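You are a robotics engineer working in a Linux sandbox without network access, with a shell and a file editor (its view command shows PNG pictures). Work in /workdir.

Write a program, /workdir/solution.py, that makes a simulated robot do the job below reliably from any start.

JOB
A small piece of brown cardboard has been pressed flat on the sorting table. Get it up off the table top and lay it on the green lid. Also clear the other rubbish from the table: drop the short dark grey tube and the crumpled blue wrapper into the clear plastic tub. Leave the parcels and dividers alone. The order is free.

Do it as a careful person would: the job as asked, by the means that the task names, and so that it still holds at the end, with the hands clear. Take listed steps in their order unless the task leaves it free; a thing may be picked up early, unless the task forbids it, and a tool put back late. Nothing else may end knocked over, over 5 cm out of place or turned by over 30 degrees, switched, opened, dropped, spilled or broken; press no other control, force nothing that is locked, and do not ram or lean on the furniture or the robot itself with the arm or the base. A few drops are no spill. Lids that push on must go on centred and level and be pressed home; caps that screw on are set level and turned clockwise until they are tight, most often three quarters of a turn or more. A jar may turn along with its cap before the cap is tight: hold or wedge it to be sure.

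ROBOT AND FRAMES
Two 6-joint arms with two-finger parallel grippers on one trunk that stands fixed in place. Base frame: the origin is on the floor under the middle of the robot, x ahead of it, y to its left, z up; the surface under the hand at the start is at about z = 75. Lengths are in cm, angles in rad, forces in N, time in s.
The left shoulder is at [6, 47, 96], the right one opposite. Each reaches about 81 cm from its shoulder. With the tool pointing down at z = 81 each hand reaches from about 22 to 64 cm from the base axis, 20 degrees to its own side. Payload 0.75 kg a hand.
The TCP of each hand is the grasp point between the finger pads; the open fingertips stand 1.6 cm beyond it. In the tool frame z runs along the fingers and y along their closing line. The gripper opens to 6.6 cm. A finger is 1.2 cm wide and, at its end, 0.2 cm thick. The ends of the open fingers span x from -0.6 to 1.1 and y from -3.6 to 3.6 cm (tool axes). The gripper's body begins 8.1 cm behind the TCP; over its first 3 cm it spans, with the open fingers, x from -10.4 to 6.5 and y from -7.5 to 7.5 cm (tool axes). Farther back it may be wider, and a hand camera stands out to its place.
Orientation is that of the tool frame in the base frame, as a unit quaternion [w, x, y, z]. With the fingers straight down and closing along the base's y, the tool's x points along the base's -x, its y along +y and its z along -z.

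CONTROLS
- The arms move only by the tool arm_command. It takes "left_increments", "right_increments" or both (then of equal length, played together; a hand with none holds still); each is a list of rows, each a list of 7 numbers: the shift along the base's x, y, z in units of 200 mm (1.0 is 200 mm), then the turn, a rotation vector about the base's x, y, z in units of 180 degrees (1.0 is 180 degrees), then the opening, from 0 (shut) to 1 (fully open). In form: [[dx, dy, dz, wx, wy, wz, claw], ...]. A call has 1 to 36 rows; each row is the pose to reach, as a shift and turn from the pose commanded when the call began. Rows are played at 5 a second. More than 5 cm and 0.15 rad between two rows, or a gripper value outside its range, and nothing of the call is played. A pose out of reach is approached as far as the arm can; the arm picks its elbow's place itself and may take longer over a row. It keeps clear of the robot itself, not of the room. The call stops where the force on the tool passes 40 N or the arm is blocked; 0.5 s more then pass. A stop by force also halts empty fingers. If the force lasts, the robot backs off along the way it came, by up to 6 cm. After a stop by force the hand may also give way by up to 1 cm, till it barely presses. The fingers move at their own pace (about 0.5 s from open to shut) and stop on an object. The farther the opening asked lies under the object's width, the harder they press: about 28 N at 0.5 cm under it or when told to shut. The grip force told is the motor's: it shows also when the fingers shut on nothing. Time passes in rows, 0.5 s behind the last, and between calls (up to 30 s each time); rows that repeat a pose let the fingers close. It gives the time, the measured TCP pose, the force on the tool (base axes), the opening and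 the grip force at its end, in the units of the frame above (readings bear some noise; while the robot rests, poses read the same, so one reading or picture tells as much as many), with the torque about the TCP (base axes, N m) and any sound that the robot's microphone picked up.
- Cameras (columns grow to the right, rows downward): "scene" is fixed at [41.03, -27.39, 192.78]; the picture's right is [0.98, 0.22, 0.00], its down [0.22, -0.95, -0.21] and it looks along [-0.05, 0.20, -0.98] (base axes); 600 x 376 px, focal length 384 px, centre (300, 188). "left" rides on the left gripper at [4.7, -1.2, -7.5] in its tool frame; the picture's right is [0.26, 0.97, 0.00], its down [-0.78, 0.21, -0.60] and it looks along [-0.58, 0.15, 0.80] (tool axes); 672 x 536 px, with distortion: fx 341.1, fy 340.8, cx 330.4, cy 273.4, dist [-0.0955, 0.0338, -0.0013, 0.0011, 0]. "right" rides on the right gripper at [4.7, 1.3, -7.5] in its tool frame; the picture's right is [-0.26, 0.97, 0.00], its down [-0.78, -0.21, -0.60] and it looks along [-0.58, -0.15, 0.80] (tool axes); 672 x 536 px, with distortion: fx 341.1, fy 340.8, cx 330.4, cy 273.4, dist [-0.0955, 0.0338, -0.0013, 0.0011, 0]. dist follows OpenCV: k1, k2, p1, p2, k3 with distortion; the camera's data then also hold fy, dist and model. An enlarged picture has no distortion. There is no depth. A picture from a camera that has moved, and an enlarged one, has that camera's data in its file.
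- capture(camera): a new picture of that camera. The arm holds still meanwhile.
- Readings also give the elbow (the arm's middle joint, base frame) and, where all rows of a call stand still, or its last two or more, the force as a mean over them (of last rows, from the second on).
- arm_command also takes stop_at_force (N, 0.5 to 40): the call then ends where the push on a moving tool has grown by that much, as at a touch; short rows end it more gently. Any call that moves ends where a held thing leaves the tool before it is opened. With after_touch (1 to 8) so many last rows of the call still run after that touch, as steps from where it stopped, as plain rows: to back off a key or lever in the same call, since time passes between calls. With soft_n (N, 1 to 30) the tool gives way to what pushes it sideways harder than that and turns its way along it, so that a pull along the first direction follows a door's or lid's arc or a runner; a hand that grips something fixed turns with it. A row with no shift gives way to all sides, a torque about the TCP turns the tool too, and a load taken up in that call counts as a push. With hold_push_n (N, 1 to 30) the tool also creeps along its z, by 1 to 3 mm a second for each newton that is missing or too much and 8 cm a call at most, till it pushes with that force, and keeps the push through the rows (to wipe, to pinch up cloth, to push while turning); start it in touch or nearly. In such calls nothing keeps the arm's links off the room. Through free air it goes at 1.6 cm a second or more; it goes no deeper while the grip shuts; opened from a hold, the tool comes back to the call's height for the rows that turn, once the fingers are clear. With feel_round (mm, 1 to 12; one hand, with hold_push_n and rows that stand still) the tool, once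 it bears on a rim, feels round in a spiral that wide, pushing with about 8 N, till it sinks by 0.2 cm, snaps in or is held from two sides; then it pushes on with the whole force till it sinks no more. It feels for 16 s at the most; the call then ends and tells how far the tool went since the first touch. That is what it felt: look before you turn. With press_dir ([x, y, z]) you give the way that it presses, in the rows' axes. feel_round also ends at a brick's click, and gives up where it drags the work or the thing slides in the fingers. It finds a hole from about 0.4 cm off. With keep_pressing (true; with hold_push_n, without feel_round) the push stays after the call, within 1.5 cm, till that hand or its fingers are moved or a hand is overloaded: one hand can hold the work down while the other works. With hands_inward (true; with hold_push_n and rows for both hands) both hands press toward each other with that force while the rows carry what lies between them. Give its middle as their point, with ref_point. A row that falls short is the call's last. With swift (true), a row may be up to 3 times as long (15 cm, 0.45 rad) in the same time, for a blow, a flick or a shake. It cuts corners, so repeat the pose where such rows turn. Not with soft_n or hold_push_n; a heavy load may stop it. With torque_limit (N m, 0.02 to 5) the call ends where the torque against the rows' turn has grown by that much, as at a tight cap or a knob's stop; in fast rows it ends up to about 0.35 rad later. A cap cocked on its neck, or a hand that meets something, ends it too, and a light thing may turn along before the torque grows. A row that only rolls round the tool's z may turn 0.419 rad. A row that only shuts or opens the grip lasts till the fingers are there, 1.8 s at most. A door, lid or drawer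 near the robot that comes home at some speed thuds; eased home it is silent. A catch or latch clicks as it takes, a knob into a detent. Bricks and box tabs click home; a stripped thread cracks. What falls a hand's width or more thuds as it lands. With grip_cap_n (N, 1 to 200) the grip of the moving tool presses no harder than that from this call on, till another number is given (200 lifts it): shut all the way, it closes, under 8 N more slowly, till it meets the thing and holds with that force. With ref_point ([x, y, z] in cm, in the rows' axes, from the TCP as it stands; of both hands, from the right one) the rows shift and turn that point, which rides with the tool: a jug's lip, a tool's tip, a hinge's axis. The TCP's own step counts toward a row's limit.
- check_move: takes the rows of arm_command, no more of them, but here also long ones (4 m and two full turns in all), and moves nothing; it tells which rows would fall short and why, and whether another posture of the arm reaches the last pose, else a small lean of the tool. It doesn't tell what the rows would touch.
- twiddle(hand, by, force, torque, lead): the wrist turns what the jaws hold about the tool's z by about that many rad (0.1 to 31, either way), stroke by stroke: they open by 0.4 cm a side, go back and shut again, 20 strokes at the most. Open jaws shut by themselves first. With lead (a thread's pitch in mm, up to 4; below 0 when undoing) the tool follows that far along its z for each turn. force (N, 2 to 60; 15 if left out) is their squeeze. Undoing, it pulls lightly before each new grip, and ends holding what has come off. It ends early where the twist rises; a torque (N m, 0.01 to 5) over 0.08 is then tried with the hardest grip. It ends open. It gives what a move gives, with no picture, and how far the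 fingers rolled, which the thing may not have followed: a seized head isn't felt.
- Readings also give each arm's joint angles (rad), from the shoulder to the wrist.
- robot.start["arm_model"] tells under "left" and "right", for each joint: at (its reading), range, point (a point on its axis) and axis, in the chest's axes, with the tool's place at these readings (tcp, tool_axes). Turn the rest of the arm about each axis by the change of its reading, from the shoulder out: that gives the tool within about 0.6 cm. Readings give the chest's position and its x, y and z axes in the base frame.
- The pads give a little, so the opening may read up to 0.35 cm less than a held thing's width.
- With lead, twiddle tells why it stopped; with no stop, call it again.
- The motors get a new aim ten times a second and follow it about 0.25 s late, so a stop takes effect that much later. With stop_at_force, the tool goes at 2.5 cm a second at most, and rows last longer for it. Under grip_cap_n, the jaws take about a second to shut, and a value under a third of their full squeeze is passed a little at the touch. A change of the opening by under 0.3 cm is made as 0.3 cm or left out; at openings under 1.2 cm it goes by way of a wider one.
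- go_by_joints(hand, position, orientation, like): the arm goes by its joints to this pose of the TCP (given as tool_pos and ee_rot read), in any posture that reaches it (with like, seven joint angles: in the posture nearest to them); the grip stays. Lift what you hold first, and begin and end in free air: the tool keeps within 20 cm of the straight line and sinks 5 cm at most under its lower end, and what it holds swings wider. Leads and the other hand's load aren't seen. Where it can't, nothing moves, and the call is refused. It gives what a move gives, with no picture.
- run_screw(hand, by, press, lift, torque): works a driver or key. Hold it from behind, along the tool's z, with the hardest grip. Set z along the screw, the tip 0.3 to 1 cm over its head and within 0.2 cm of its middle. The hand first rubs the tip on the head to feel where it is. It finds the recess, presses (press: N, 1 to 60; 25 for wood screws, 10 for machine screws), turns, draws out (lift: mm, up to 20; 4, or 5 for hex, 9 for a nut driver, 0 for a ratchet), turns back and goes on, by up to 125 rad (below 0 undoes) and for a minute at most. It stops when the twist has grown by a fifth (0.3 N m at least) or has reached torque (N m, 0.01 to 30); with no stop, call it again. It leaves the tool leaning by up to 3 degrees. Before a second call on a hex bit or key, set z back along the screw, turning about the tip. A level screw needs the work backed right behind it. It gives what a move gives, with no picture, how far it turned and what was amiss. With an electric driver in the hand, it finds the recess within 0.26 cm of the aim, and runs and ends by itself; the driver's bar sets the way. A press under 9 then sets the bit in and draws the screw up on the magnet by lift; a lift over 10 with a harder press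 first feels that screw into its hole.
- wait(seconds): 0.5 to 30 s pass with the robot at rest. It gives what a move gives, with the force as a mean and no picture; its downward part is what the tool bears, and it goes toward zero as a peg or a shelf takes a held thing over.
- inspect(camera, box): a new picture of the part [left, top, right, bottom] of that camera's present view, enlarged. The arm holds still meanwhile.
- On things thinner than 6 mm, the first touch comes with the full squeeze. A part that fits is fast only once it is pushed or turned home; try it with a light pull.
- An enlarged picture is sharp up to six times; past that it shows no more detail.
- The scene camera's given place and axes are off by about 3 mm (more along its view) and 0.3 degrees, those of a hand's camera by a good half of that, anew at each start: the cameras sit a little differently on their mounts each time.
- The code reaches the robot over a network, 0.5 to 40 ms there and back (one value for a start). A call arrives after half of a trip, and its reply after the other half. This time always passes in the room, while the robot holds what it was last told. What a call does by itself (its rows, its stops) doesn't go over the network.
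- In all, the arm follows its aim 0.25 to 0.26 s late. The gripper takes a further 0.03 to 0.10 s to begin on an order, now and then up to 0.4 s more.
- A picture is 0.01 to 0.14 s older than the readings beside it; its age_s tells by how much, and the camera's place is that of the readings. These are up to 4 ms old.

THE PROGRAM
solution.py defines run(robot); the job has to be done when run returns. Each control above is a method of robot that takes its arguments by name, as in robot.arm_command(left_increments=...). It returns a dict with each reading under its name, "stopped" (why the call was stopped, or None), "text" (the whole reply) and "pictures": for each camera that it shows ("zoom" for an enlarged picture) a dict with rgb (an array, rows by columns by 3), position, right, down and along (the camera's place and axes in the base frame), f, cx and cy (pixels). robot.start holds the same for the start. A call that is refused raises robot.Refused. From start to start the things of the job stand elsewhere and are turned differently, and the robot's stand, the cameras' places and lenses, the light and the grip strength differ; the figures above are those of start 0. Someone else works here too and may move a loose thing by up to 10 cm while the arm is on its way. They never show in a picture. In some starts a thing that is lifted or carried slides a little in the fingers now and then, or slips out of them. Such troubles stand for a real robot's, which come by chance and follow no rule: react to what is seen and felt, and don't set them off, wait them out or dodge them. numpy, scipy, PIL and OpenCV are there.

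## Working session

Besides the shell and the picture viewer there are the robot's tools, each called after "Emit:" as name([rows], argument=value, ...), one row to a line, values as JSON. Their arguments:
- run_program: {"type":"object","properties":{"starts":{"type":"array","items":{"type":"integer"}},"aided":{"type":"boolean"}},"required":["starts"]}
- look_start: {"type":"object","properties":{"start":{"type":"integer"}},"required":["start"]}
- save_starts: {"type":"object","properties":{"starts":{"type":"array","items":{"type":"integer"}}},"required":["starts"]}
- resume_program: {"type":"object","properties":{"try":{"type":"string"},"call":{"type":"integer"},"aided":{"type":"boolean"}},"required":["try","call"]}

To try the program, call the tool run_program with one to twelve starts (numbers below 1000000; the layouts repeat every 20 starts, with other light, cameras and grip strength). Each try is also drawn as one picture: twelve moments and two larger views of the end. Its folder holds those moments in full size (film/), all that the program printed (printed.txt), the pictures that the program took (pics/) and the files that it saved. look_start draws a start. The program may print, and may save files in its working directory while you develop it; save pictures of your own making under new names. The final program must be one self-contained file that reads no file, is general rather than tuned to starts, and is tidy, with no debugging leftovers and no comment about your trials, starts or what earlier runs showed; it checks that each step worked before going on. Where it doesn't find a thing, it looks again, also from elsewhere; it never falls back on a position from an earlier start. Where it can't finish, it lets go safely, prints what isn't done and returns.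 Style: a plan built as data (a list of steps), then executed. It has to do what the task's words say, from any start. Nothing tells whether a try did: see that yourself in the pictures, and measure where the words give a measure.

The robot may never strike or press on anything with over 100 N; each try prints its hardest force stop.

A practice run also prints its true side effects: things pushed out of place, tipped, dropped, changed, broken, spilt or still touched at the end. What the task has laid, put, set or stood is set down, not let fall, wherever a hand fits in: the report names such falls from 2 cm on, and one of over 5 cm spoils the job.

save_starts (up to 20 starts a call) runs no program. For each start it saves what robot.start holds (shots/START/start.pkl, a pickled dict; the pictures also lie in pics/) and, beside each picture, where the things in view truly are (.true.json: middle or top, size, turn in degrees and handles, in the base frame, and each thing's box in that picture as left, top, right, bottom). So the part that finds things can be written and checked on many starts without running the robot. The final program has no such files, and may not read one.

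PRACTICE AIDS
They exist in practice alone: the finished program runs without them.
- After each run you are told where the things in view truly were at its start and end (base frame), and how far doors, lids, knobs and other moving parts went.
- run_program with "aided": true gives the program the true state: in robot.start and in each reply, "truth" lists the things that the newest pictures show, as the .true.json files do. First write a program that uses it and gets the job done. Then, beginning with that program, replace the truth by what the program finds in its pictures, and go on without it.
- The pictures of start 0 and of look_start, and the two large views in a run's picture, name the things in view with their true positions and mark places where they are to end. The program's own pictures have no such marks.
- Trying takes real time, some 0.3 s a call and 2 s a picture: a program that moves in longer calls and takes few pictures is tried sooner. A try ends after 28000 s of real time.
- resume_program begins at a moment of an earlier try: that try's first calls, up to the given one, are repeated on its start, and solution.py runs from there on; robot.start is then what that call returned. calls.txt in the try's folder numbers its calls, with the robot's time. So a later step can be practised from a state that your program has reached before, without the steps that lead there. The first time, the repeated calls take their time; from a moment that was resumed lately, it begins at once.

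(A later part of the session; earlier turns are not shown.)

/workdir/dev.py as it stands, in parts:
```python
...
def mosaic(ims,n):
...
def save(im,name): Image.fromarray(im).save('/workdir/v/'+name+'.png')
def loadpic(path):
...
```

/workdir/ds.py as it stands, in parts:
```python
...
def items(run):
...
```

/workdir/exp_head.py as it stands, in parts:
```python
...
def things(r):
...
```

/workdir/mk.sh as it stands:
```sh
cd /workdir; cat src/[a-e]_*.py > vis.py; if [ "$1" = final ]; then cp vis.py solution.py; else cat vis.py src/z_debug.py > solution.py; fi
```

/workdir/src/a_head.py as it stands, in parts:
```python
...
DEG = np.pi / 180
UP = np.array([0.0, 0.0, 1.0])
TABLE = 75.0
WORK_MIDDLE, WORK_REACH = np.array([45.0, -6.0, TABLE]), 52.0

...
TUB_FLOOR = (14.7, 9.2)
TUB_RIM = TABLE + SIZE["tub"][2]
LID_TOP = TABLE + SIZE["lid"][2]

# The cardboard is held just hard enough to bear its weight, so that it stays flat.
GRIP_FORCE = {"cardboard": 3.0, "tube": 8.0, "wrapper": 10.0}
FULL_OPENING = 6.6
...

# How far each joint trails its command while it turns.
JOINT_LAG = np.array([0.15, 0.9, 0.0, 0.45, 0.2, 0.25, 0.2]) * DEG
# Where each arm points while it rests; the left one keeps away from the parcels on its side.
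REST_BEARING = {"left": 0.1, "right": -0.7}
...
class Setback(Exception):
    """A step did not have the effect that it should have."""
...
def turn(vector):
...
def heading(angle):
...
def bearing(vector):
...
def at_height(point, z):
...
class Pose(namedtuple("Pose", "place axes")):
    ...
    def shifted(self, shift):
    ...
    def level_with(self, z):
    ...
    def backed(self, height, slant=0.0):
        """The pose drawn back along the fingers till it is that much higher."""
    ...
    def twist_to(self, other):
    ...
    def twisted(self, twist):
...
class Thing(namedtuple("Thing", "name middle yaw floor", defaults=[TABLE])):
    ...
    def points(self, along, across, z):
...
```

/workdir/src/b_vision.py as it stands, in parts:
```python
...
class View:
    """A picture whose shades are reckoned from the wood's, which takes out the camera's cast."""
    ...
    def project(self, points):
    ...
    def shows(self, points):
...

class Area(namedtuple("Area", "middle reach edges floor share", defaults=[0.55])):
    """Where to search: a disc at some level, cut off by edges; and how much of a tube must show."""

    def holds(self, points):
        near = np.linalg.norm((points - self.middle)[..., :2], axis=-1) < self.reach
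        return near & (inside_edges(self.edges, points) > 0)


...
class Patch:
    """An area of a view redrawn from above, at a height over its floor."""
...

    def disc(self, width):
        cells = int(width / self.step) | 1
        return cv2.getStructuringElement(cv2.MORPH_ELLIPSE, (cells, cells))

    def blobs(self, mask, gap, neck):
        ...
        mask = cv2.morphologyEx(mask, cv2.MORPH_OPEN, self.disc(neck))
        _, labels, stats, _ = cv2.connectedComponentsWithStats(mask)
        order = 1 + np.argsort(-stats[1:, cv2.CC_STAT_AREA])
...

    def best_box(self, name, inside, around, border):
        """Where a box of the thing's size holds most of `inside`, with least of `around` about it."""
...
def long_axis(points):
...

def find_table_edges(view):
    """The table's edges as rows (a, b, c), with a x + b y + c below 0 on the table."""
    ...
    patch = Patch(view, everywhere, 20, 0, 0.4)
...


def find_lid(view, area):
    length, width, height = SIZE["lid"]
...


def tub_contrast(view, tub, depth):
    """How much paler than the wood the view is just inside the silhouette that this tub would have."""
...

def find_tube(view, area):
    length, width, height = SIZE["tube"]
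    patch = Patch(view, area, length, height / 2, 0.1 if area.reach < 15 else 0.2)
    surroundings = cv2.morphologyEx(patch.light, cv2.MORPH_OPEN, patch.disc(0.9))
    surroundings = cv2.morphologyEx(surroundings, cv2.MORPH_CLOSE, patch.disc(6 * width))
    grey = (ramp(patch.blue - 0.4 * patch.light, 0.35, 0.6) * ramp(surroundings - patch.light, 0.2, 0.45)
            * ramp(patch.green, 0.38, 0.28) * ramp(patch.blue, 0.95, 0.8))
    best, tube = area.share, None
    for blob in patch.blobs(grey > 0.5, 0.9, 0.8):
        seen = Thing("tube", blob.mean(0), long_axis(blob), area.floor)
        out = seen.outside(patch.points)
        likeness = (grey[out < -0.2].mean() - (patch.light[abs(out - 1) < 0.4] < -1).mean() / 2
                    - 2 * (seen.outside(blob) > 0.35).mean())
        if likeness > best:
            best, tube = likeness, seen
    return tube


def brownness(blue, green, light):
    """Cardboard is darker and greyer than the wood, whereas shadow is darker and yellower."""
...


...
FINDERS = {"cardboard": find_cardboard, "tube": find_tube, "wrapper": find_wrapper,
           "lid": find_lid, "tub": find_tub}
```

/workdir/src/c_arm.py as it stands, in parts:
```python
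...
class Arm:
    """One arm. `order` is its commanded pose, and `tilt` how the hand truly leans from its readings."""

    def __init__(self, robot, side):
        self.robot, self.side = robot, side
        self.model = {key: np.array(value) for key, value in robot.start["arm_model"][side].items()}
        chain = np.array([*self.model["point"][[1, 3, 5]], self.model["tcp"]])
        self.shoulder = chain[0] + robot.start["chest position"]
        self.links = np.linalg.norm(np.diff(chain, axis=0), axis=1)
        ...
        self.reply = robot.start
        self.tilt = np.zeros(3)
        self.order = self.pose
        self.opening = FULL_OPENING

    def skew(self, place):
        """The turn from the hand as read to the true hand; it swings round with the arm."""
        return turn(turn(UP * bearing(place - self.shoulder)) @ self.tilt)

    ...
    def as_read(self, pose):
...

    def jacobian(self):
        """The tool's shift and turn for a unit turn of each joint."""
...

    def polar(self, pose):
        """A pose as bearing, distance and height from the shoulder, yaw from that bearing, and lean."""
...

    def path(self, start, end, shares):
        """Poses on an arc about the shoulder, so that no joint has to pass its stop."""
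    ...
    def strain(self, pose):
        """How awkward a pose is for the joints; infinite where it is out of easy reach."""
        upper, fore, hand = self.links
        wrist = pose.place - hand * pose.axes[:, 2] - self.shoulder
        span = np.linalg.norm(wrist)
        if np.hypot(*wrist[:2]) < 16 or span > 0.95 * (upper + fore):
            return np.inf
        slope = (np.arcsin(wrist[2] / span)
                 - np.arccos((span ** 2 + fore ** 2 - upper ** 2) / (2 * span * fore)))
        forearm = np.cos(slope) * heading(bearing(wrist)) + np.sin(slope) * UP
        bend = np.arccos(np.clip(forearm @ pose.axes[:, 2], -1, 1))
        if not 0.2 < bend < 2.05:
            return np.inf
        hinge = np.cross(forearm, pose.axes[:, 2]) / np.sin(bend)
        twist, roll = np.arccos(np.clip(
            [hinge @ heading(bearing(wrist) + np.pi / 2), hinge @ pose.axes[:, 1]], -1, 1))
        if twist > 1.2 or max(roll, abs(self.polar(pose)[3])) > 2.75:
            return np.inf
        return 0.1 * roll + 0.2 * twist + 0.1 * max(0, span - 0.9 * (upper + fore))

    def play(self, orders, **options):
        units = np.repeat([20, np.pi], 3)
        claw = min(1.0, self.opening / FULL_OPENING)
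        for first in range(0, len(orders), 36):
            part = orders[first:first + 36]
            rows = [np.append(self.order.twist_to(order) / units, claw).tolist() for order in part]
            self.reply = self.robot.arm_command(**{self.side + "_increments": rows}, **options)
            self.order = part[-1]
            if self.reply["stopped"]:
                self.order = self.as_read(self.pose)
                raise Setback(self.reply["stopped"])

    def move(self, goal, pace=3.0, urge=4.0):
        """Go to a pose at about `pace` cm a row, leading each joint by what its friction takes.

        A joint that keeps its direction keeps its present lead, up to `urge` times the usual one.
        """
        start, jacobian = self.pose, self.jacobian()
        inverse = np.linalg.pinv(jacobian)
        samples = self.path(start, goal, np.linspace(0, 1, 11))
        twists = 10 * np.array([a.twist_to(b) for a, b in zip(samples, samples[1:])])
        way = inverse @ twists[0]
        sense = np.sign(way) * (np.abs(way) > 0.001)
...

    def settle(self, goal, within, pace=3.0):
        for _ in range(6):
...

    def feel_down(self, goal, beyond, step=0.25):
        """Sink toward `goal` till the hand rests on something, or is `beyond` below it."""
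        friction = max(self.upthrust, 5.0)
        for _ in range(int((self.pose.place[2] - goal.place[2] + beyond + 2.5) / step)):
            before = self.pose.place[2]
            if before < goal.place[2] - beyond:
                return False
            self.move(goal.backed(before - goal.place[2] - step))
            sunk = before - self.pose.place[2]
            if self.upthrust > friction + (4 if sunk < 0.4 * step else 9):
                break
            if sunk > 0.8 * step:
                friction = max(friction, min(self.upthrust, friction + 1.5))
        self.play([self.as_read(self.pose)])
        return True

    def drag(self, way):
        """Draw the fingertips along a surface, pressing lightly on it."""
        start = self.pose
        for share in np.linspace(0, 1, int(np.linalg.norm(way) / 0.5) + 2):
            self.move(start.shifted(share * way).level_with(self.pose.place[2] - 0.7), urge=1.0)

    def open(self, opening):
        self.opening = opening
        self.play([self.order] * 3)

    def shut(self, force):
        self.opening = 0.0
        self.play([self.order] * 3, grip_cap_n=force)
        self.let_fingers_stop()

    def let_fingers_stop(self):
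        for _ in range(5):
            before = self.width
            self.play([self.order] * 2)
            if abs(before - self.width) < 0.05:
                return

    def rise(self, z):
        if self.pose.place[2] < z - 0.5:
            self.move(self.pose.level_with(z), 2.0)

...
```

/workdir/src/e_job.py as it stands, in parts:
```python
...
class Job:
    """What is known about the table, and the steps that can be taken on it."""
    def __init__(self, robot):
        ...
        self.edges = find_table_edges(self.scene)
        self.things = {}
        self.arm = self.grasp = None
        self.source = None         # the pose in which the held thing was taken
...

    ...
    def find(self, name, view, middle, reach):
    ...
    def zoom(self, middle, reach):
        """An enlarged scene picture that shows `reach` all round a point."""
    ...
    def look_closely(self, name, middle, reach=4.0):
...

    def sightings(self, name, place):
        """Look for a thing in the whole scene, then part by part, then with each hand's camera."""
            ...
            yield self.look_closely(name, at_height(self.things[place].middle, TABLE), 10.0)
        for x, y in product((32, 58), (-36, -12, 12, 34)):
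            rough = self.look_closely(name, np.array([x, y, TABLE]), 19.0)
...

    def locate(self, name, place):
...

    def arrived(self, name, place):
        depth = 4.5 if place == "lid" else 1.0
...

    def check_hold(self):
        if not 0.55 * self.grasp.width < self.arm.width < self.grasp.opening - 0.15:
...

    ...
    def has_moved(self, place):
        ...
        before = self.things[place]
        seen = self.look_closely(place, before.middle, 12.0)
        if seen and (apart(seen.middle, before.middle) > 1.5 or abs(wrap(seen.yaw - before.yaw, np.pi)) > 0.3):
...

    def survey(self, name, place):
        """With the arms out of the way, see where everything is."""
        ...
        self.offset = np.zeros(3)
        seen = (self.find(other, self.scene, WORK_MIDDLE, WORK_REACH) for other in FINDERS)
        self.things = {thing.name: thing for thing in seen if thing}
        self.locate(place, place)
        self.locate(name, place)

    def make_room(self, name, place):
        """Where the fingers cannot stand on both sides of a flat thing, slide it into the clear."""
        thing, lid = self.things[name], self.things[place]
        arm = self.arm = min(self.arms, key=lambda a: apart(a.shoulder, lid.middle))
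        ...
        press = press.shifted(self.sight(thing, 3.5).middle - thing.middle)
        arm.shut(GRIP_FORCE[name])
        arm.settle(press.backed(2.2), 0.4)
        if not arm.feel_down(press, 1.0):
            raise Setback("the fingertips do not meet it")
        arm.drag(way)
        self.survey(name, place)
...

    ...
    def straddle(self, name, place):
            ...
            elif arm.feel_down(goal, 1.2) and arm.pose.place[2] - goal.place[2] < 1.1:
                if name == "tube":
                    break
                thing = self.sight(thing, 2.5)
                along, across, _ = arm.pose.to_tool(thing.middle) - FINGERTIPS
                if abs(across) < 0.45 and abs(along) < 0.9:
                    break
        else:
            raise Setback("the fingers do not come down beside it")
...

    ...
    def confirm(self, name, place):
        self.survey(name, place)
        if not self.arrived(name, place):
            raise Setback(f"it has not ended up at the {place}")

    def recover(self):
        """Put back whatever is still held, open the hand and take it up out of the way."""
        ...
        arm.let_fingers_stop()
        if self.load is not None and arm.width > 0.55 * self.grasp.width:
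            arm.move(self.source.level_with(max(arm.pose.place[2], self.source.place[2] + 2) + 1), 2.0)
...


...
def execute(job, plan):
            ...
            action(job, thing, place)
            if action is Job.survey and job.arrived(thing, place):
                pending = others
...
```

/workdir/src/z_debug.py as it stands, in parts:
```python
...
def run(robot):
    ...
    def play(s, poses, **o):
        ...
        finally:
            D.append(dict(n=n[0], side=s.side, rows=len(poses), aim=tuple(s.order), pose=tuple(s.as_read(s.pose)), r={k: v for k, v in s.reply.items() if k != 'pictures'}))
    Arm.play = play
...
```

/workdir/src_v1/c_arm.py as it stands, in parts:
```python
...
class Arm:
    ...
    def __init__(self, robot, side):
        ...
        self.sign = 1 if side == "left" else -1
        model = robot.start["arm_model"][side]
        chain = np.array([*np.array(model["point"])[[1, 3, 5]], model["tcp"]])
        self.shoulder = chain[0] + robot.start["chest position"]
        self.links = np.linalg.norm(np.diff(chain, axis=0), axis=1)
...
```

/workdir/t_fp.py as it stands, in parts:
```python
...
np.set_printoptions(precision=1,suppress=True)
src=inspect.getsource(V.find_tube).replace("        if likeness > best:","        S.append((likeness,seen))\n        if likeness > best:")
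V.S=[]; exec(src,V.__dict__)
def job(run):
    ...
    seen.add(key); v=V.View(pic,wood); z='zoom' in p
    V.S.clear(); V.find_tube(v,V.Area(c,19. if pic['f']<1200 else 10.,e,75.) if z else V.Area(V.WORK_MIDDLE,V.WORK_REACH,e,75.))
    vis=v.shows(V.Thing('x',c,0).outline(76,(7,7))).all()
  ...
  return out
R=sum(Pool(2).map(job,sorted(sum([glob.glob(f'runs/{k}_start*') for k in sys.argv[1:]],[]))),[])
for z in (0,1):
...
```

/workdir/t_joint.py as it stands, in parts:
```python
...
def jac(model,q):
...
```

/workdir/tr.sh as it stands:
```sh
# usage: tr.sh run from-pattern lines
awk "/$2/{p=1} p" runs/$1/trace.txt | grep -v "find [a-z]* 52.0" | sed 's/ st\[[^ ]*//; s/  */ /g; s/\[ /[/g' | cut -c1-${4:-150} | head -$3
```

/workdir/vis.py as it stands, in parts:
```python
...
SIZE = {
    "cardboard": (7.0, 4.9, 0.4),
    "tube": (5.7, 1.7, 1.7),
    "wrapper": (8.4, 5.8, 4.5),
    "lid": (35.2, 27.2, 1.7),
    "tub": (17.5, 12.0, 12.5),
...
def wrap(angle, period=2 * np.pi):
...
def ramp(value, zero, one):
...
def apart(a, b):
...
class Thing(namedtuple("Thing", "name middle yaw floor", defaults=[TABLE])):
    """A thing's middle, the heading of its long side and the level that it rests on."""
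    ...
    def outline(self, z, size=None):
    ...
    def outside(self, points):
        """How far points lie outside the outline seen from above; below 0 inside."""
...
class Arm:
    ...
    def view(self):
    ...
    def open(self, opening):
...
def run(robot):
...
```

```bash
cd /workdir && cat >> t_fp.py <<'E'
ims=[];seen=set()
for r in sorted(R,key=lambda r:-r[4][0]):
    if r[4][0]<0: break
    k=(r[0].split('/')[1][4:],r[1],tuple(np.round(np.array(r[4][1])/3)))
    if k in seen: continue
    seen.add(k); pic=loadpic(r[0]); h=int(pic['f']/115*7); uv=project(pic,[*r[4][1],75.8])
    im=cv2.resize(cv2.getRectSubPix(pic['rgb'],(2*h,2*h),tuple(map(float,uv))),(160,160)); cv2.putText(im,r[0][14:16]+' %.2f'%r[4][0],(2,12),0,.4,(255,255,255)); ims.append(im)
save(mosaic(ims[:24],8),'a')
E
python t_fp.py 009 010 >/dev/null
```

```text
(no output)
```

View /workdir/v/a.png

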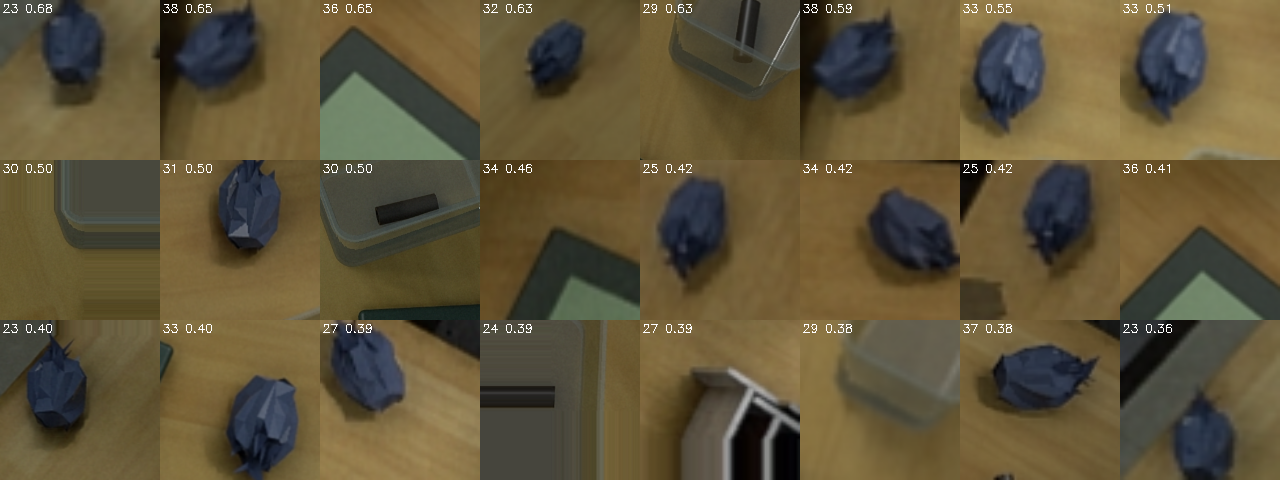

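```bash
cd /workdir && python - <<'E'
s=open('src/b_vision.py').read()
old=s[s.index("    surroundings = cv2.morphologyEx(patch.light"):s.index("    best, tube = area.share")]
new='''    surroundings = patch.morph(patch.light, (cv2.MORPH_OPEN, 0.9), (cv2.MORPH_CLOSE, 6 * width))
    coloured = patch.morph(np.uint8((patch.green > 0.33) | (patch.blue > 0.88)),
                           (cv2.MORPH_OPEN, 1.6), (cv2.MORPH_DILATE, 1.6))
    grey = ((1 - coloured) * ramp(patch.blue - 0.25 * patch.light, 0.28, 0.48)
            * ramp(surroundings - patch.light, 0.25, 0.5))
'''
s=s.replace(old,new)
old=s[s.index("    def disc(self, width):"):s.index("        _, labels, stats, _ =")]
new='''    def morph(self, image, *operations):
        for operation, width in operations:
            disc = cv2.getStructuringElement(cv2.MORPH_ELLIPSE, (int(width / self.step) | 1,) * 2)
            image = cv2.morphologyEx(image, operation, disc)
        return image

    def blobs(self, mask, gap, neck):
        """The points of each blob, largest first, with gaps filled and thin necks cut."""
        mask = self.morph(np.uint8(mask), (cv2.MORPH_CLOSE, gap), (cv2.MORPH_OPEN, neck))
'''
s=s.replace(old,new)
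open('src/b_vision.py','w').write(s)
E
sh mk.sh; python t_fp.py 009 010; cat > t_hand.py <<'E'
from ds import *
import sys,inspect,importlib.util
from multiprocessing import Pool
cv2.setNumThreads(1)
np.set_printoptions(precision=2,suppress=True,linewidth=200)
src=inspect.getsource(V.find_tube).replace("        if likeness > best:","        S.append((likeness,seen))\n        if likeness > best:")
V.S=[]; exec(src,V.__dict__)
def job(run):
  out=[]
  for p,cam,wood,e,T in items(run):
    if 'tube' not in T or T['tube'][0][2]>80 or cam=='scene' or T['tube'][0][0]>48: continue
    c=T['tube'][0]; v=V.View(loadpic(p),wood)
    V.S.clear(); V.find_tube(v,V.Area(c,6.5,e[:0],75.))
    s,t=max(V.S,key=lambda x:x[0],default=(-1,None)); out.append('%.2f/%.0f'%(s,np.degrees(V.wrap(t.yaw-np.radians(T['tube'][1]+90),np.pi)) if t else 0))
  return run[5:]+' '+' '.join(out)
print(*Pool(2).map(job,sorted(sum([glob.glob(f'runs/{k}_start*') for k in sys.argv[1:]],[]))),sep='\n')
E
python t_hand.py 010
```

```text
zoom 0 tub 0 34 true 0.77 0.78 0.81 0.83 0.83 0.83 0.85 0.85 0.86 0.87 0.87 0.87 0.88 0.88 med 0.89
zoom 0 tub 1 23 true -1.00 0.26 0.50 0.56 0.69 0.70 0.73 0.83 0.85 0.86 0.94 0.97 0.98 0.99 med 0.97
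zoom 1 tub 0 70 true 0.71 0.72 0.74 0.74 0.78 0.79 0.79 0.79 0.80 0.80 0.84 0.85 0.85 0.86 med 0.93
zoom 1 tub 1 71 true 0.35 0.36 0.37 0.38 0.38 0.52 0.56 0.62 0.63 0.63 0.64 0.67 0.68 0.71 med 0.87
runs/010_start36/pics/047_scene.png 0.85 [ 45. -34.]
runs/009_start31/pics/062_scene.png 0.80 [41. 11.]
runs/009_start31/pics/005_scene.png 0.77 [41. 11.]
runs/009_start33/pics/024_zoom.png 0.55 [38.  3.]
runs/009_start30/pics/062_zoom.png 0.51 [59.  4.]
runs/010_start36/pics/004_scene.png 0.51 [ 45. -36.]
runs/010_start33/pics/004_scene.png 0.50 [38.  3.]
runs/009_start30/pics/065_zoom.png 0.50 [56. 11.]
runs/009_start33/pics/078_scene.png 0.49 [38.  3.]
runs/009_start33/pics/004_scene.png 0.49 [38.  3.]
runs/009_start27/pics/066_scene.png 0.46 [48. 46.]
runs/009_start29/pics/085_zoom.png 0.44 [60. -8.]
runs/009_start29/pics/083_zoom.png 0.44 [60. -8.]
runs/009_start33/pics/023_scene.png 0.44 [38.  3.]
010_start23 1.00/-1 0.98/-2 0.95/-2 0.97/-2 1.00/-2 0.95/-3 -1.00/0 0.96/-3 1.00/-2 1.00/-3 0.97/-3 0.98/-3 1.00/-2 1.00/-2 -1.00/0 0.98/-1 1.00/-2 0.97/-2 0.97/-2 0.97/-1 0.99/-2 0.98/-2 0.96/-2 0.96/-1 0.98/-2 0.97/-2 0.96/-2
010_start25 0.99/-2 0.96/-3 0.94/-3 0.98/-3
010_start26 1.00/4 1.00/4 -1.00/0 0.95/4
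010_start27 1.00/1 0.98/1 0.97/1 0.95/0
010_start29 1.00/-4 0.99/-4 -1.40/-25 1.00/-3 1.00/-4 0.97/-4 -1.00/0
010_start32 1.00/1 0.95/1 0.44/0 1.00/1 0.95/2 -1.00/0 0.94/1
010_start33 1.00/-0 0.98/1 0.95/1 0.95/1
010_start34 1.00/3 1.00/4 0.56/4 1.00/3 1.00/4 -1.00/0 -1.00/0
010_start35 0.98/4 0.90/4 0.70/4 0.81/5 0.98/3 0.93/4 0.78/5 0.85/4
010_start36 0.99/5 0.96/4 -1.00/0 0.92/4
010_start37 0.99/-4 0.97/-5 -1.36/-20 0.80/-5 0.85/-5 0.98/-5 0.94/-5
010_start38 1.00/6 0.96/7 -1.65/-31 -1.00/0
```

```bash
cd /workdir && python - <<'E'
s=open('src/b_vision.py').read()
old=s[s.index("def find_tube"):s.index("def brownness")]
new='''def find_tube(view, area):
    length, width, height = SIZE["tube"]
    patch = Patch(view, area, length, height / 2, 0.1 if area.reach < 15 else 0.2)
    light = patch.light - min(0, np.percentile(patch.light[area.holds(patch.points)], 75))
    surroundings = patch.morph(light, (cv2.MORPH_OPEN, 0.9), (cv2.MORPH_CLOSE, 4.5 * width))
    dull = ramp(patch.blue - 0.4 * patch.light, 0.35, 0.6) * ramp(light, -0.22, -0.5)
    grey = (np.minimum(dull, ramp(surroundings - light, 0.2, 0.45))
            * ramp(patch.green, 0.38, 0.28) * ramp(patch.blue, 0.95, 0.8))
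    score, rough = patch.best_box("tube", grey, 1.5 * dull, 1.4)
    if score < area.share:
        return None
    blobs = patch.blobs((grey > 0.5) & (rough.outside(patch.points) < 0.5), 0.9, 0.5)
    return rough._replace(middle=blobs[0].mean(0), yaw=long_axis(blobs[0])) if blobs else None


'''
s=s.replace(old,new).replace("defaults=[0.55]","defaults=[0.4]")
open('src/b_vision.py','w').write(s)
for f in ('t_fp.py','t_hand.py'):
    s=open(f).read()
    s=s.replace('''replace("        if likeness > best:","        S.append((likeness,seen))\\n        if likeness > best:")''','''replace("    if score <","    S.append((score,rough))\\n    if score <")''')
    s=s.replace('''    V.S.clear(); V.find_tube(v,V.Area(c,19. if pic['f']<1200 else 10.,e,75.) if z else V.Area(V.WORK_MIDDLE,V.WORK_REACH,e,75.))''','''    class A(V.Area):
        def holds(s,p): return V.Area.holds(s,p)&(np.linalg.norm((p-c)[...,:2],axis=-1)>5)
    a=(c,19. if pic['f']<1200 else 10.,e,75.) if z else (V.WORK_MIDDLE,V.WORK_REACH,e,75.)
    if z and 'tub' in T and V.apart(T['tub'][0],c)<8:
        tub=V.Thing('tub',T['tub'][0],np.radians(T['tub'][1]+90)); a=(tub.middle,10.,V.ConvexHull(tub.outline(75,V.TUB_FLOOR)[:,:2]).equations,75.)
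    V.S.clear(); V.find_tube(v,V.Area(*a)); V.find_tube(v,A(*a))''')
    open(f,'w').write(s)
E
sh mk.sh; python t_fp.py 009 010; python t_hand.py 010 | sed 's#/-*[0-9]*##g'
```

```text
zoom 0 tub 0 34 true 0.59 0.61 0.73 0.75 0.79 0.82 0.82 0.83 0.83 0.84 0.84 0.84 0.85 0.85 med 0.87
zoom 0 tub 1 23 true 0.25 0.38 0.39 0.46 0.65 0.65 0.77 0.79 0.82 0.83 0.85 0.86 0.86 0.88 med 0.86
zoom 1 tub 0 70 true 0.74 0.76 0.76 0.77 0.81 0.82 0.84 0.84 0.85 0.85 0.87 0.88 0.89 0.89 med 0.99
zoom 1 tub 1 71 true 0.32 0.33 0.38 0.39 0.42 0.59 0.60 0.60 0.64 0.65 0.66 0.67 0.67 0.82 med 0.91
runs/009_start27/pics/005_scene.png 0.61 [50. 46.]
runs/010_start37/pics/005_zoom.png 0.60 [21. 19.]
runs/009_start27/pics/066_scene.png 0.59 [50. 46.]
runs/010_start27/pics/004_scene.png 0.57 [50. 46.]
runs/010_start27/pics/053_scene.png 0.56 [50. 46.]
runs/009_start28/pics/005_zoom.png 0.52 [17. 23.]
runs/009_start30/pics/065_zoom.png 0.47 [56. 12.]
runs/010_start27/pics/005_zoom.png 0.45 [22. 17.]
runs/010_start34/pics/024_zoom.png 0.41 [22. 19.]
runs/009_start35/pics/005_zoom.png 0.39 [22. 12.]
runs/009_start27/pics/006_zoom.png 0.39 [22. 17.]
runs/010_start35/pics/005_zoom.png 0.38 [22. 12.]
runs/009_start27/pics/007_zoom.png 0.38 [31.  4.]
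runs/010_start27/pics/006_zoom.png 0.37 [31.  4.]
010_start23 0.98 0.99 0.92 0.96 1.00 0.97 0.85 0.94 1.00 1.00 0.95 0.96 1.00 1.00 0.80 0.99 1.00 0.96 0.96 0.98 0.99 0.98 0.95 0.92 0.99 0.96 0.96
010_start25 0.99 0.98 0.88 0.98
010_start26 0.99 0.99 0.86 0.92
010_start27 0.99 0.98 0.95 0.90
010_start29 1.00 0.99 0.44 1.00 1.00 0.95 0.88
010_start32 1.00 0.97 0.45 1.00 0.92 0.73 0.92
010_start33 0.97 0.99 0.93 0.93
010_start34 0.99 0.99 0.54 0.99 0.98 0.81 0.77
010_start35 0.98 0.96 0.82 0.93 0.98 0.98 0.87 0.93
010_start36 0.97 0.96 0.81 0.89
010_start37 0.98 0.96 0.71 0.85 0.89 0.97 0.94
010_start38 0.97 0.97 0.81 0.85
```

```bash
cd /workdir && cat > t_band2.py <<'E'
from t_joint import *
import sys,glob
ims=[np.full((400,460,3),255,np.uint8) for k in range(3)]
for im in ims:
    for v in range(-3,4): cv2.line(im,(0,200-70*v),(450,200-70*v),(200,200,200))
for f in sorted(glob.glob(f'runs/{sys.argv[1]}_start*/moves.pkl')):
    M,D=pickle.load(open(f,'rb'))
    for side in('left','right'):
        d=[x for x in D if x['side']==side]; W=[];Q=[];Rr=[];Z=[]
        if len(d)<20 or any(x['r']['stopped'] for x in d): continue
        for x in d:
            r=x['r'];q=r[side+'_joint angles']; J,tcp=jac(M[side],q)
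            W.append(np.linalg.solve(J[:3,:3],x['aim'][0]-x['pose'][0])); Q.append(np.delete(q,2)); Rr.append(np.linalg.norm(J[:3,0])); Z.append(r[side+'_contact_force'][2])
        W=np.degrees(W)[1:]; dQ=np.degrees(np.diff(Q,axis=0)); Rr=np.array(Rr[1:]); ok=(np.array(Z[1:])<9)&(abs(dQ).max(1)<15)
        print(f[5:17],side[0],'+',np.array([np.median(W[ok&(dQ[:,k]>.15),k]) for k in range(3)]),'-',np.array([np.median(W[ok&(dQ[:,k]<-.15),k]) for k in range(3)]))
        for k in range(3): [cv2.circle(ims[k],(int((r-20)*8),int(200-70*b)),1,(200,0,0) if a>0 else (0,0,200)) for a,b,r in zip(dQ[ok,k],W[ok,k],Rr[ok]) if abs(a)>.15]
save(mosaic(ims,3),'joint')
E
python t_band2.py 010 2>/dev/null
```

```text
010_start23/ r + [ 0.33  1.15 -0.55] - [-0.01 -0.06 -1.4 ]
010_start25/ l + [ 0.15  0.91 -0.5 ] - [-0.16 -1.89 -1.16]
010_start26/ l + [ 0.11  1.25 -0.56] - [-0.08 -1.15 -1.44]
010_start27/ l + [ 0.14  1.24 -1.01] - [-0.06 -1.37 -1.38]
010_start27/ r + [ 0.23  1.56 -0.92] - [-0.09 -0.48 -1.76]
010_start29/ l + [ 0.22  1.06 -0.63] - [-0.09 -0.54 -1.36]
010_start29/ r + [ 0.04  0.85 -0.36] - [-0.11 -2.29 -1.01]
010_start32/ l + [ 0.2   1.17 -0.51] - [-0.11 -1.5  -1.03]
010_start32/ r + [ 0.09  1.41 -0.76] - [-0.09 -0.4  -1.43]
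010_start33/ l + [ 0.13  1.2  -0.72] - [-0.08 -1.78 -1.16]
010_start33/ r + [ 0.11  1.47 -0.87] - [-0.04 -1.03 -1.74]
010_start34/ l + [ 0.18  1.31 -0.8 ] - [-0.05 -1.36 -1.46]
010_start35/ l + [ 0.12  1.49 -0.96] - [-0.15 -0.86 -1.71]
010_start35/ r + [ 0.21  1.45 -0.76] - [ 0.01 -0.56 -1.37]
010_start36/ l + [ 0.02  1.35 -0.78] - [-0.12 -1.84 -1.37]
010_start36/ r + [-0.04  1.47 -0.56] - [-0.14 -0.71 -1.26]
010_start37/ l + [ 0.06  1.35 -0.66] - [-0.16 -1.23 -1.6 ]
010_start37/ r + [ 0.08  2.4  -0.86] - [-0.19  0.7  -1.77]
010_start38/ l + [ 0.22  1.3  -0.85] - [-0.08 -1.37 -1.39]
010_start38/ r + [ 0.13  1.87 -0.74] - [-0.17  0.16 -1.61]
```

View /workdir/v/joint.png

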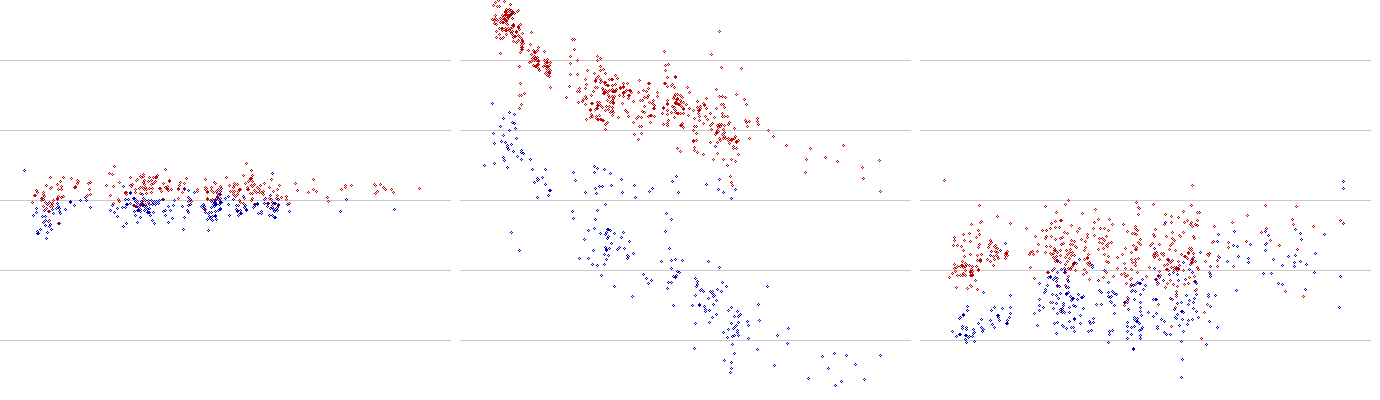

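```bash
cd /workdir && rm -rf src_v2 && cp -r src src_v2 && python - <<'E'
import re
def sub(f,a,b,new):
    s=open(f).read(); i=s.index(a); j=s.index(b,i) if b else len(s)
    open(f,'w').write(s[:i]+new+s[j:])
def rep(f,a,b):
    s=open(f).read(); assert a in s,a; open(f,'w').write(s.replace(a,b))
f='src/a_head.py'
sub(f,"# How far each joint trails","# Where each arm points",'''# How far the swing, the shoulder and the elbow trail their commands while they turn.
JOINT_LAG = np.array([0.09, 1.25, 0.3]) * DEG
''')
rep(f,"np.array([45.0, -6.0, TABLE]), 52.0","np.array([36.0, -6.0, TABLE]), 49.0")
f='src/c_arm.py'
rep(f,'''"""One arm. `order` is its commanded pose, and `tilt` how the hand truly leans from its readings."""''','''"""One arm, steered by its readings."""''')
sub(f,"        self.model = {key","        self.shoulder =",'''        model = robot.start["arm_model"][side]
        chain = np.array([*np.array(model["point"])[[1, 3, 5]], model["tcp"]])
''')
sub(f,"        self.tilt = np.zeros(3)","    def skew",'''        self.opening = FULL_OPENING
        self.tilt = np.zeros(3)   # how the hand truly leans from its readings
        self.sense = np.zeros(3)  # which way the swing, the shoulder and the elbow last turned

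''')
sub(f,"    def jacobian","    def polar",'''    def posture(self, pose):
        """The angles of the swing, the shoulder and the elbow at a pose."""
        upper, fore, hand = self.links
        wrist = pose.place - hand * pose.axes[:, 2] - self.shoulder
        elbow = np.arccos(np.clip((wrist @ wrist - upper ** 2 - fore ** 2) / (2 * upper * fore), -1, 1))
        slope = (np.arctan2(wrist[2], np.hypot(*wrist[:2]))
                 + np.arctan2(fore * np.sin(elbow), upper + fore * np.cos(elbow)))
        return np.array([bearing(wrist), slope, -elbow])

    def lead(self, pose):
        """The shift and turn by which the command has to be ahead of a pose against friction."""
        swing, slope, _ = self.posture(pose)
        weight = min(1.0, apart(pose.place, self.shoulder) / 60)
        hinge = heading(swing - np.pi / 2)
        turns = (self.sense * JOINT_LAG * (1, weight, 1))[:, None] * [UP, hinge, hinge]
        elbow = self.shoulder + self.links[0] * turn(slope * hinge) @ heading(swing)
        levers = pose.place - [self.shoulder, self.shoulder, elbow]
        return np.append(np.cross(turns, levers).sum(0), turns.sum(0))

''')
sub(f,"        upper, fore, hand = self.links\n        wrist = pose.place - hand * pose.axes[:, 2] - self.shoulder\n        span","    def settle",'''        upper, fore, hand = self.links
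        wrist = pose.place - hand * pose.axes[:, 2] - self.shoulder
        span = np.linalg.norm(wrist)
        swing, slope, elbow = self.posture(pose)
        forearm = np.cos(slope + elbow) * heading(swing) + np.sin(slope + elbow) * UP
        bend = np.arccos(np.clip(forearm @ pose.axes[:, 2], -1, 1))
        if np.hypot(*wrist[:2]) < 16 or span > 0.95 * (upper + fore) or not 0.2 < bend < 2.05:
            return np.inf
        hinge = np.cross(forearm, pose.axes[:, 2]) / np.sin(bend)
        twist, roll = np.arccos(np.clip([hinge @ heading(swing + np.pi / 2), hinge @ pose.axes[:, 1]], -1, 1))
        if twist > 1.2 or max(roll, abs(self.polar(pose)[3])) > 2.75:
            return np.inf
        return 0.1 * roll + 0.2 * twist + 0.1 * max(0, span - 0.9 * (upper + fore))

    def play(self, twists, **options):
        claw = min(1.0, self.opening / FULL_OPENING)
        rows = [np.append(twist / np.repeat([20, np.pi], 3), claw).tolist() for twist in twists]
        self.reply = self.robot.arm_command(**{self.side + "_increments": rows}, **options)
        if self.reply["stopped"]:
            self.sense = np.zeros(3)
            raise Setback(self.reply["stopped"])

    def stay(self, rows, **options):
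        self.play(np.zeros((rows, 6)), **options)

    def move(self, goal, pace=2.5):
        """Go to a pose at about `pace` cm a row, taking up the slack of each joint that turns round."""
        start = self.pose
        samples = self.path(start, goal, np.linspace(0, 1, 11))
        twists = 10 * np.array([a.twist_to(b) for a, b in zip(samples, samples[1:])])
        count = int((np.linalg.norm(twists.reshape(-1, 2, 3), axis=2) / (pace, 0.085)).max()) + 2
        if count > 36:
            self.move(samples[5], pace)
            self.move(goal, pace)
            return
        time = np.linspace(0, 1, count)
        shares = time * time * (3 - 2 * time)
        poses = self.path(start, goal, shares)
        rates = np.gradient([self.posture(pose) for pose in poses], shares, axis=0)
        order = self.as_read(start).twisted(self.lead(start))
        twists = []
        for pose, rate in zip(poses, rates):
            limit = 0.5 if twists else 2.0
            self.sense += (np.abs(rate) > 0.001) * np.clip(np.sign(rate) - self.sense, -limit, limit)
            twists.append(order.twist_to(self.as_read(pose).twisted(self.lead(pose))))
        self.play(twists)

''')
rep(f,"def settle(self, goal, within, pace=3.0)","def settle(self, goal, within, pace=2.5)")
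sub(f,"    def feel_down","    def rise",'''    def feel_down(self, goal, beyond, step=0.25):
        """Sink toward `goal` till the hand rests on something, or is `beyond` below it."""
        friction, overdrive = max(self.upthrust, 5.0), np.zeros(6)
        for _ in range(int((self.pose.place[2] - goal.place[2] + beyond + 2.5) / step)):
            before = self.pose.place[2]
            if before < goal.place[2] - beyond:
                return False
            aim = goal.backed(before - goal.place[2] - step)
            self.move(aim)
            sunk = before - self.pose.place[2]
            overdrive = self.pose.twist_to(aim) + overdrive * (sunk < 0.4 * step)
            if self.upthrust > friction + (4 if sunk < 0.4 * step else 9):
                break
            if self.upthrust < friction + 1.5:
                overdrive = np.zeros(6)
            if sunk > 0.8 * step:
                friction = max(friction, min(self.upthrust, friction + 1.5))
        overdrive += self.lead(self.pose)
        self.sense = np.zeros(3)
        self.play([-overdrive / 2, -overdrive])
        return True

    def drag(self, way):
        """Draw the fingertips along a surface, pressing lightly on it."""
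        start = self.pose
        for share in np.linspace(0, 1, int(np.linalg.norm(way) / 0.5) + 2):
            relief = np.clip((self.upthrust - 10) / 50, -0.25, 0.3)
            self.move(start.shifted(share * way).level_with(self.pose.place[2] + relief))

    def open(self, opening):
        self.opening = opening
        self.stay(3)
        self.let_fingers_stop()

    def shut(self, force):
        self.opening = 0.0
        self.stay(3, grip_cap_n=force)
        self.let_fingers_stop()

    def let_fingers_stop(self):
        for _ in range(5):
            before = self.width
            self.stay(1)
            if abs(before - self.width) < 0.05:
                return

''')
f='src/e_job.py'
rep(f,'''        arm.shut(GRIP_FORCE[name])
        for _ in range(2):
            if name != "wrapper" and arm.width > self.grasp.width + 0.4:
                arm.play([arm.order.shifted(0.3 * UP)])
                arm.let_fingers_stop()''','''        if name == "tube":
            arm.move(arm.pose.shifted(0.2 * UP))
        arm.shut(GRIP_FORCE[name])
        for _ in range(3):
            if name != "wrapper" and arm.width > self.grasp.width + 0.4:
                arm.move(arm.pose.shifted(0.1 * UP))
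                arm.let_fingers_stop()''')
f='src/z_debug.py'
rep(f,"aim=tuple(s.order), ","step=np.array(poses[-1]), sense=s.sense.copy(), ")
E
sh mk.sh; python t_plan.py | tail -22
```

```text
0 [0 0 0] 0.28 z93 yaw0 lean32 in2.9 | [180   0   0] 0.14 z93 yaw30 lean32 in2.5 | [180   0   0] 0.05 edge 24.9 0.2s
1 [180   0   0] 0.18 z92 yaw0 lean16 in4.0 | [180   0 -20] 0.82 z93 yaw15 lean24 in2.7 | [180  10   0] 0.37 edge 16.7 0.2s
2 [0 0 0] 0.12 z93 yaw0 lean24 in2.6 | [180   0   0] 0.00 z93 yaw90 lean16 in2.6 | [0 0 0] 0.02 edge 20.6 0.2s
3 [0 0 0] 0.12 z93 yaw0 lean40 in4.1 | [180  15   0] 0.28 z94 yaw15 lean40 in2.5 | [180   0   0] 0.06 edge 20.7 0.1s
4 [  0 -15   0] 0.51 z92 yaw0 lean16 in2.7 | [180   0   0] 0.05 z93 yaw-90 lean16 in2.7 | [0 0 0] 0.03 edge 22.1 0.2s
5 [0 0 0] 0.11 z93 yaw0 lean32 in2.6 | [0 0 0] 0.16 z93 yaw30 lean40 in2.5 | [0 0 0] 0.06 edge 25.4 0.1s
6 [0 0 0] 0.13 z94 yaw0 lean56 in4.0 | [0 0 0] 0.03 z94 yaw15 lean56 in2.7 | [0 0 0] 0.00 edge 21.5 0.1s
7 [0 0 0] 0.14 z93 yaw0 lean40 in2.8 | [0 0 0] 0.10 z93 yaw30 lean40 in2.3 | [0 0 0] 0.15 edge 21.0 0.1s
8 [0 0 0] 0.13 z92 yaw0 lean8 in2.9 | [0 0 0] 0.13 z92 yaw45 lean8 in2.7 | [0 0 0] 0.45 edge 14.8 0.2s
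9 [0 0 0] 0.14 z94 yaw0 lean56 in3.2 | [0 0 0] 0.00 z94 yaw-15 lean56 in1.7 | [180  10   0] 0.22 edge 21.6 0.1s
10 [0 0 0] 0.11 z93 yaw0 lean40 in3.6 | [180   0   0] 0.01 z93 yaw15 lean40 in2.6 | [0 0 0] 0.16 edge 25.4 0.1s
11 [  0   0 -12] 0.55 z93 yaw0 lean24 in2.8 | [0 0 0] 0.25 z93 yaw-45 lean24 in2.8 | [180   0   0] 0.80 edge 20.6 0.2s
12 [0 0 0] 0.12 z93 yaw0 lean48 in3.0 | [0 0 0] 0.05 z93 yaw-30 lean48 in2.5 | None inf edge 20.7 0.1s
13 [0 0 0] 0.13 z93 yaw0 lean24 in2.7 | [180  15   0] 0.52 z93 yaw-45 lean24 in2.8 | None inf edge 16.2 0.2s
14 [0 0 0] 0.12 z93 yaw0 lean48 in4.5 | [180   0   0] 0.11 z94 yaw0 lean48 in2.6 | [0 0 0] 0.08 edge 21.4 0.2s
15 [  0 -30   0] 1.25 z93 yaw0 lean16 in4.6 | [0 0 0] 0.25 z92 yaw0 lean16 in2.6 | [0 0 0] 0.07 edge 21.4 0.4s
16 [0 0 0] 0.13 z93 yaw15 lean24 in2.6 | [0 0 0] 0.33 z93 yaw-60 lean24 in2.4 | [180   0   0] 0.15 edge 20.2 0.1s
17 [0 0 0] 0.13 z93 yaw0 lean32 in3.5 | [180   0   0] 0.02 z93 yaw30 lean32 in2.6 | [0 0 0] 0.14 edge 21.9 0.1s
18 [0 0 0] 0.14 z92 yaw0 lean16 in2.7 | [ 0 30 10] 1.20 z94 yaw30 lean16 in2.7 | [180  10   0] 0.51 edge 17.2 0.2s
19 [180  15   0] 0.51 z93 yaw0 lean16 in4.0 | [0 0 0] 0.05 z92 yaw15 lean16 in2.7 | [0 0 0] 0.12 edge 27.8 0.2s
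```

```bash
cd /workdir && cat > ed.py <<'E'
def sub(f,a,b,new):
    f='/workdir/src/'+f; s=open(f).read(); i=s.index(a); j=s.index(b,i) if b else len(s)
    open(f,'w').write(s[:i]+new+s[j:])
def rep(f,a,b):
    f='/workdir/src/'+f; s=open(f).read(); assert s.count(a)==1,(s.count(a),a); open(f,'w').write(s.replace(a,b))
E
python - <<'E'
from ed import *
f='b_vision.py'
sub(f,"def find_table_edges","def find_lid",'''def edges_round(points):
    """The sides of the polygon round some points as rows (a, b, c), with a x + b y + c below 0 inside."""
    return ConvexHull(points[:, :2]).equations


def find_table_edges(view):
    """The edges of that part of the table on which the work is done."""
    limits = edges_round(WORK_MIDDLE + WORK_REACH * np.array([heading(a * DEG) for a in range(0, 360, 15)]))
    patch = Patch(view, Area(WORK_MIDDLE, WORK_REACH, limits, TABLE), 25, 0, 0.4)
    for blob in patch.blobs((patch.blue < 0.17) & (abs(patch.green) < 0.2)
                            & view.shows(patch.points), 0.4, 6):
        near_strip = blob[blob[:, 0] < blob[:, 0].min() + 18]
        return np.vstack([limits, edges_round(np.vstack([near_strip, near_strip + (100, 0, 0)]))])
    return limits


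''')
rep(f,"    light = patch.light - min(0, np.percentile(patch.light[area.holds(patch.points)], 75))\n","    light = patch.light - min(0, np.percentile(np.append(patch.light[area.holds(patch.points)], 0), 75))\n")
f='e_job.py'
sub(f,"    def sightings","        for x, y in product((32",'''    def look_into(self, tub, name):
        """Look at the tub's floor, where its rim may hide most of a thing."""
        floor = Area(at_height(tub.middle, TABLE), 10.0, edges_round(tub.outline(TABLE, TUB_FLOOR)), TABLE, 0.22)
        return FINDERS[name](self.zoom(floor.middle, 15.0), floor)

    def sightings(self, name, place):
        """Look for a thing in the whole scene, then part by part, then with each hand's camera."""
        if name in self.things:
            yield self.look_closely(name, self.things[name].middle)
        if name != place == "tub":
            yield self.look_into(self.things[place], name)
        if name != place == "lid":
            yield self.look_closely(name, self.things[place].middle, 14.0)
''')
sub(f,"        seen = self.look_closely(place, before.middle, 12.0)","    def survey",'''        view = self.zoom(before.middle, 15.0 + 0.7 * SIZE[place][0])
        seen = self.find(place, view, before.middle, 12.0)
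        if not seen or (apart(seen.middle, before.middle) < 1.5 and abs(wrap(seen.yaw - before.yaw, np.pi)) < 0.3):
            return False
        if place == "tub" and tub_contrast(view, before, 0.5) > 0.7 * tub_contrast(view, seen, 0.5):
            return False
        self.things[place] = seen
        return True

''')
rep(f,"for other in FINDERS)\n","for other in FINDERS\n                if other not in self.cleared)\n")
rep(f,"        self.locate(name, place)\n\n    def make_room","        self.locate(name, place)\n        if self.things[place].outside(self.things[name].middle) < -ARRIVED[place]:\n            self.cleared.add(name)\n\n    def make_room")
sub(f,"    def arrived","    def check_hold","")
rep(f,"if not self.arrived(name, place):","if name not in self.cleared:")
rep(f,"        self.things = {}\n","        self.things, self.cleared = {}, set()\n")
rep(f,"            if action is Job.survey and job.arrived(thing, place):","            if thing in job.cleared:")
rep(f,"def recover(self):","def recover(self, put_back):")
rep(f,"if self.load is not None and arm.width","if put_back and self.load is not None and arm.width")
rep(f,"""            for _ in range(3):
                try:
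                    job.recover()""","""            for put_back in (True, True, False):
                try:
                    job.recover(put_back)""")
rep('a_head.py',"LID_TOP = TABLE + SIZE[\"lid\"][2]\n","LID_TOP = TABLE + SIZE[\"lid\"][2]\n# How far inside the outline a thing's middle has to be.\nARRIVED = {\"lid\": 4.5, \"tub\": 1.0}\n")
E
sed -i 's/52.0/49.0/' tr.sh; sh mk.sh; python t_vis.py 2>&1 | tail -24 | cut -c1-200; ls runs | head -30 | tr '\n' ' '; grep -il "buckl" -r runs --include=*.txt | head
```

```text
8 wide -0.58  0.85   5.0 | -0.85  0.06  -0.0 | -0.32 -0.62   3.9 |  0.63 -0.08   0.3 |  0.78  0.10   0.0 2.1
8 zoom -0.54  0.79   3.5 | -0.83  0.08  -0.9 | -0.30 -0.62   6.1 |  0.73 -0.20   0.3 |  0.75  0.16   0.2
   card -0.91 -0.51   6.0 | -1.20 -0.47   6.5 | -0.77 -0.32   7.5 | -0.51 -0.26   7.5 | -0.52 -0.26   7.5
   wrap -0.79  0.53   2.3 | -0.73  0.24   0.5 | -0.76  0.08   0.3   tube  0.64 -0.19  -2.5 |  0.40 -0.09  -2.9 |  0.26 -0.06  -3.2
9 edge 21.2 40
9 wide -0.66  0.38   5.5 |  1.07  0.21  -2.0 | -0.76  0.62   3.1 |  0.32 -0.60  -0.3 |  0.88 -0.62   0.3 2.1
9 zoom -0.56  0.42   4.5 |  0.97  0.18   0.2 | -0.60  0.64   2.8 |  0.32 -0.57  -0.3 |  0.70 -0.64   0.4
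   card -0.67 -1.06   4.5 | -0.48 -0.76   4.5 | -0.30 -0.35   4.5 | -2.39 -0.61   4.0 | -0.20 -0.02   3.0
   wrap -0.88  1.34   2.3 | -0.76  0.82  -0.0 | -0.70  0.45  -0.6   tube  1.33  0.21  -3.7 |  0.82  0.03  -4.3 |  0.53 -0.11  -4.8
11 edge 20.4 33
11 wide -0.92  0.17   5.5 |  0.15  1.16  -1.1 | -0.13 -0.77  -0.3 | -0.13 -0.67  -0.2 |  1.32 -0.01   0.9 2.1
11 zoom -0.84 -0.28   4.5 |  0.22  1.16  -0.4 | -0.22 -0.74   1.3 | -0.15 -0.66  -0.2 |  1.06  0.13  -0.5
   card  0.24 -0.03   3.0 |  0.27  0.05   3.0 |  0.32  0.09   3.0 |  0.30 -0.01   5.5 |  0.32  0.10   4.5
   wrap  0.16 -0.31   4.5 |  0.04 -0.35   4.5 | -0.15 -0.38   3.5   tube -0.29  0.48   0.5 | -0.05  0.48   0.8 |  0.08  0.42   0.8
13 edge 16.0 35
13 wide -0.26  0.08   5.5 |  0.14  0.34   0.6 | -0.53 -0.05   4.0 |  0.26  0.15  -0.3 |  0.37  0.02   0.1 2.2
13 zoom -0.14  0.11   5.5 |  0.03  0.29   0.2 | -0.50 -0.08   4.0 |  0.20  0.12  -0.2 |  0.26  0.03  -0.5
   card  0.22 -0.34   7.0 |  0.25 -0.12   7.0 |  0.20  0.09   7.0 |  0.70  0.13   6.0 |  0.65  0.13   6.0
   wrap -1.91 -0.74   2.7 | -1.64 -0.54   2.5 | -1.41 -0.34   2.8   tube -1.66 -0.39  -0.8 | -1.01 -0.26   0.2 | -0.56 -0.10   0.5
15 edge 21.6 37
15 wide -0.82 -0.40   4.5 | -0.58 -1.11  -1.3 |  0.26 -0.18   7.2 |  0.53 -0.55   0.2 |  0.31 -0.60  -0.4 2.1
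15 zoom -0.84 -0.48   5.0 | -0.52 -0.68  -2.2 |  0.42 -0.13   6.4 |  0.48 -0.59   0.2 |  0.38 -0.62  -0.4
   card  0.23 -0.43   6.5 |  0.13 -0.30   6.5 |  0.03 -0.17   5.0 | -0.16 -0.06   5.0 | -0.17  0.00   6.0
   wrap -0.13 -1.54   8.0 | -0.20 -1.14   7.6 | -0.25 -0.83   7.0   tube -1.12 -0.76   3.3 | -0.67 -0.53   4.1 | -0.31 -0.35   4.3
002_start0 003_start0 004_start0 004_start3 005_start0 006_start0 007_start1 007_start11 007_start13 007_start15 007_start2 007_start3 007_start4 007_start5 007_start6 007_start7 007_start8 007_start9 008_start0 008_start1 008_start2 008_start6 009_start23 009_start24 009_start25 009_start27 009_start28 009_start29 009_start30 009_start31 
```

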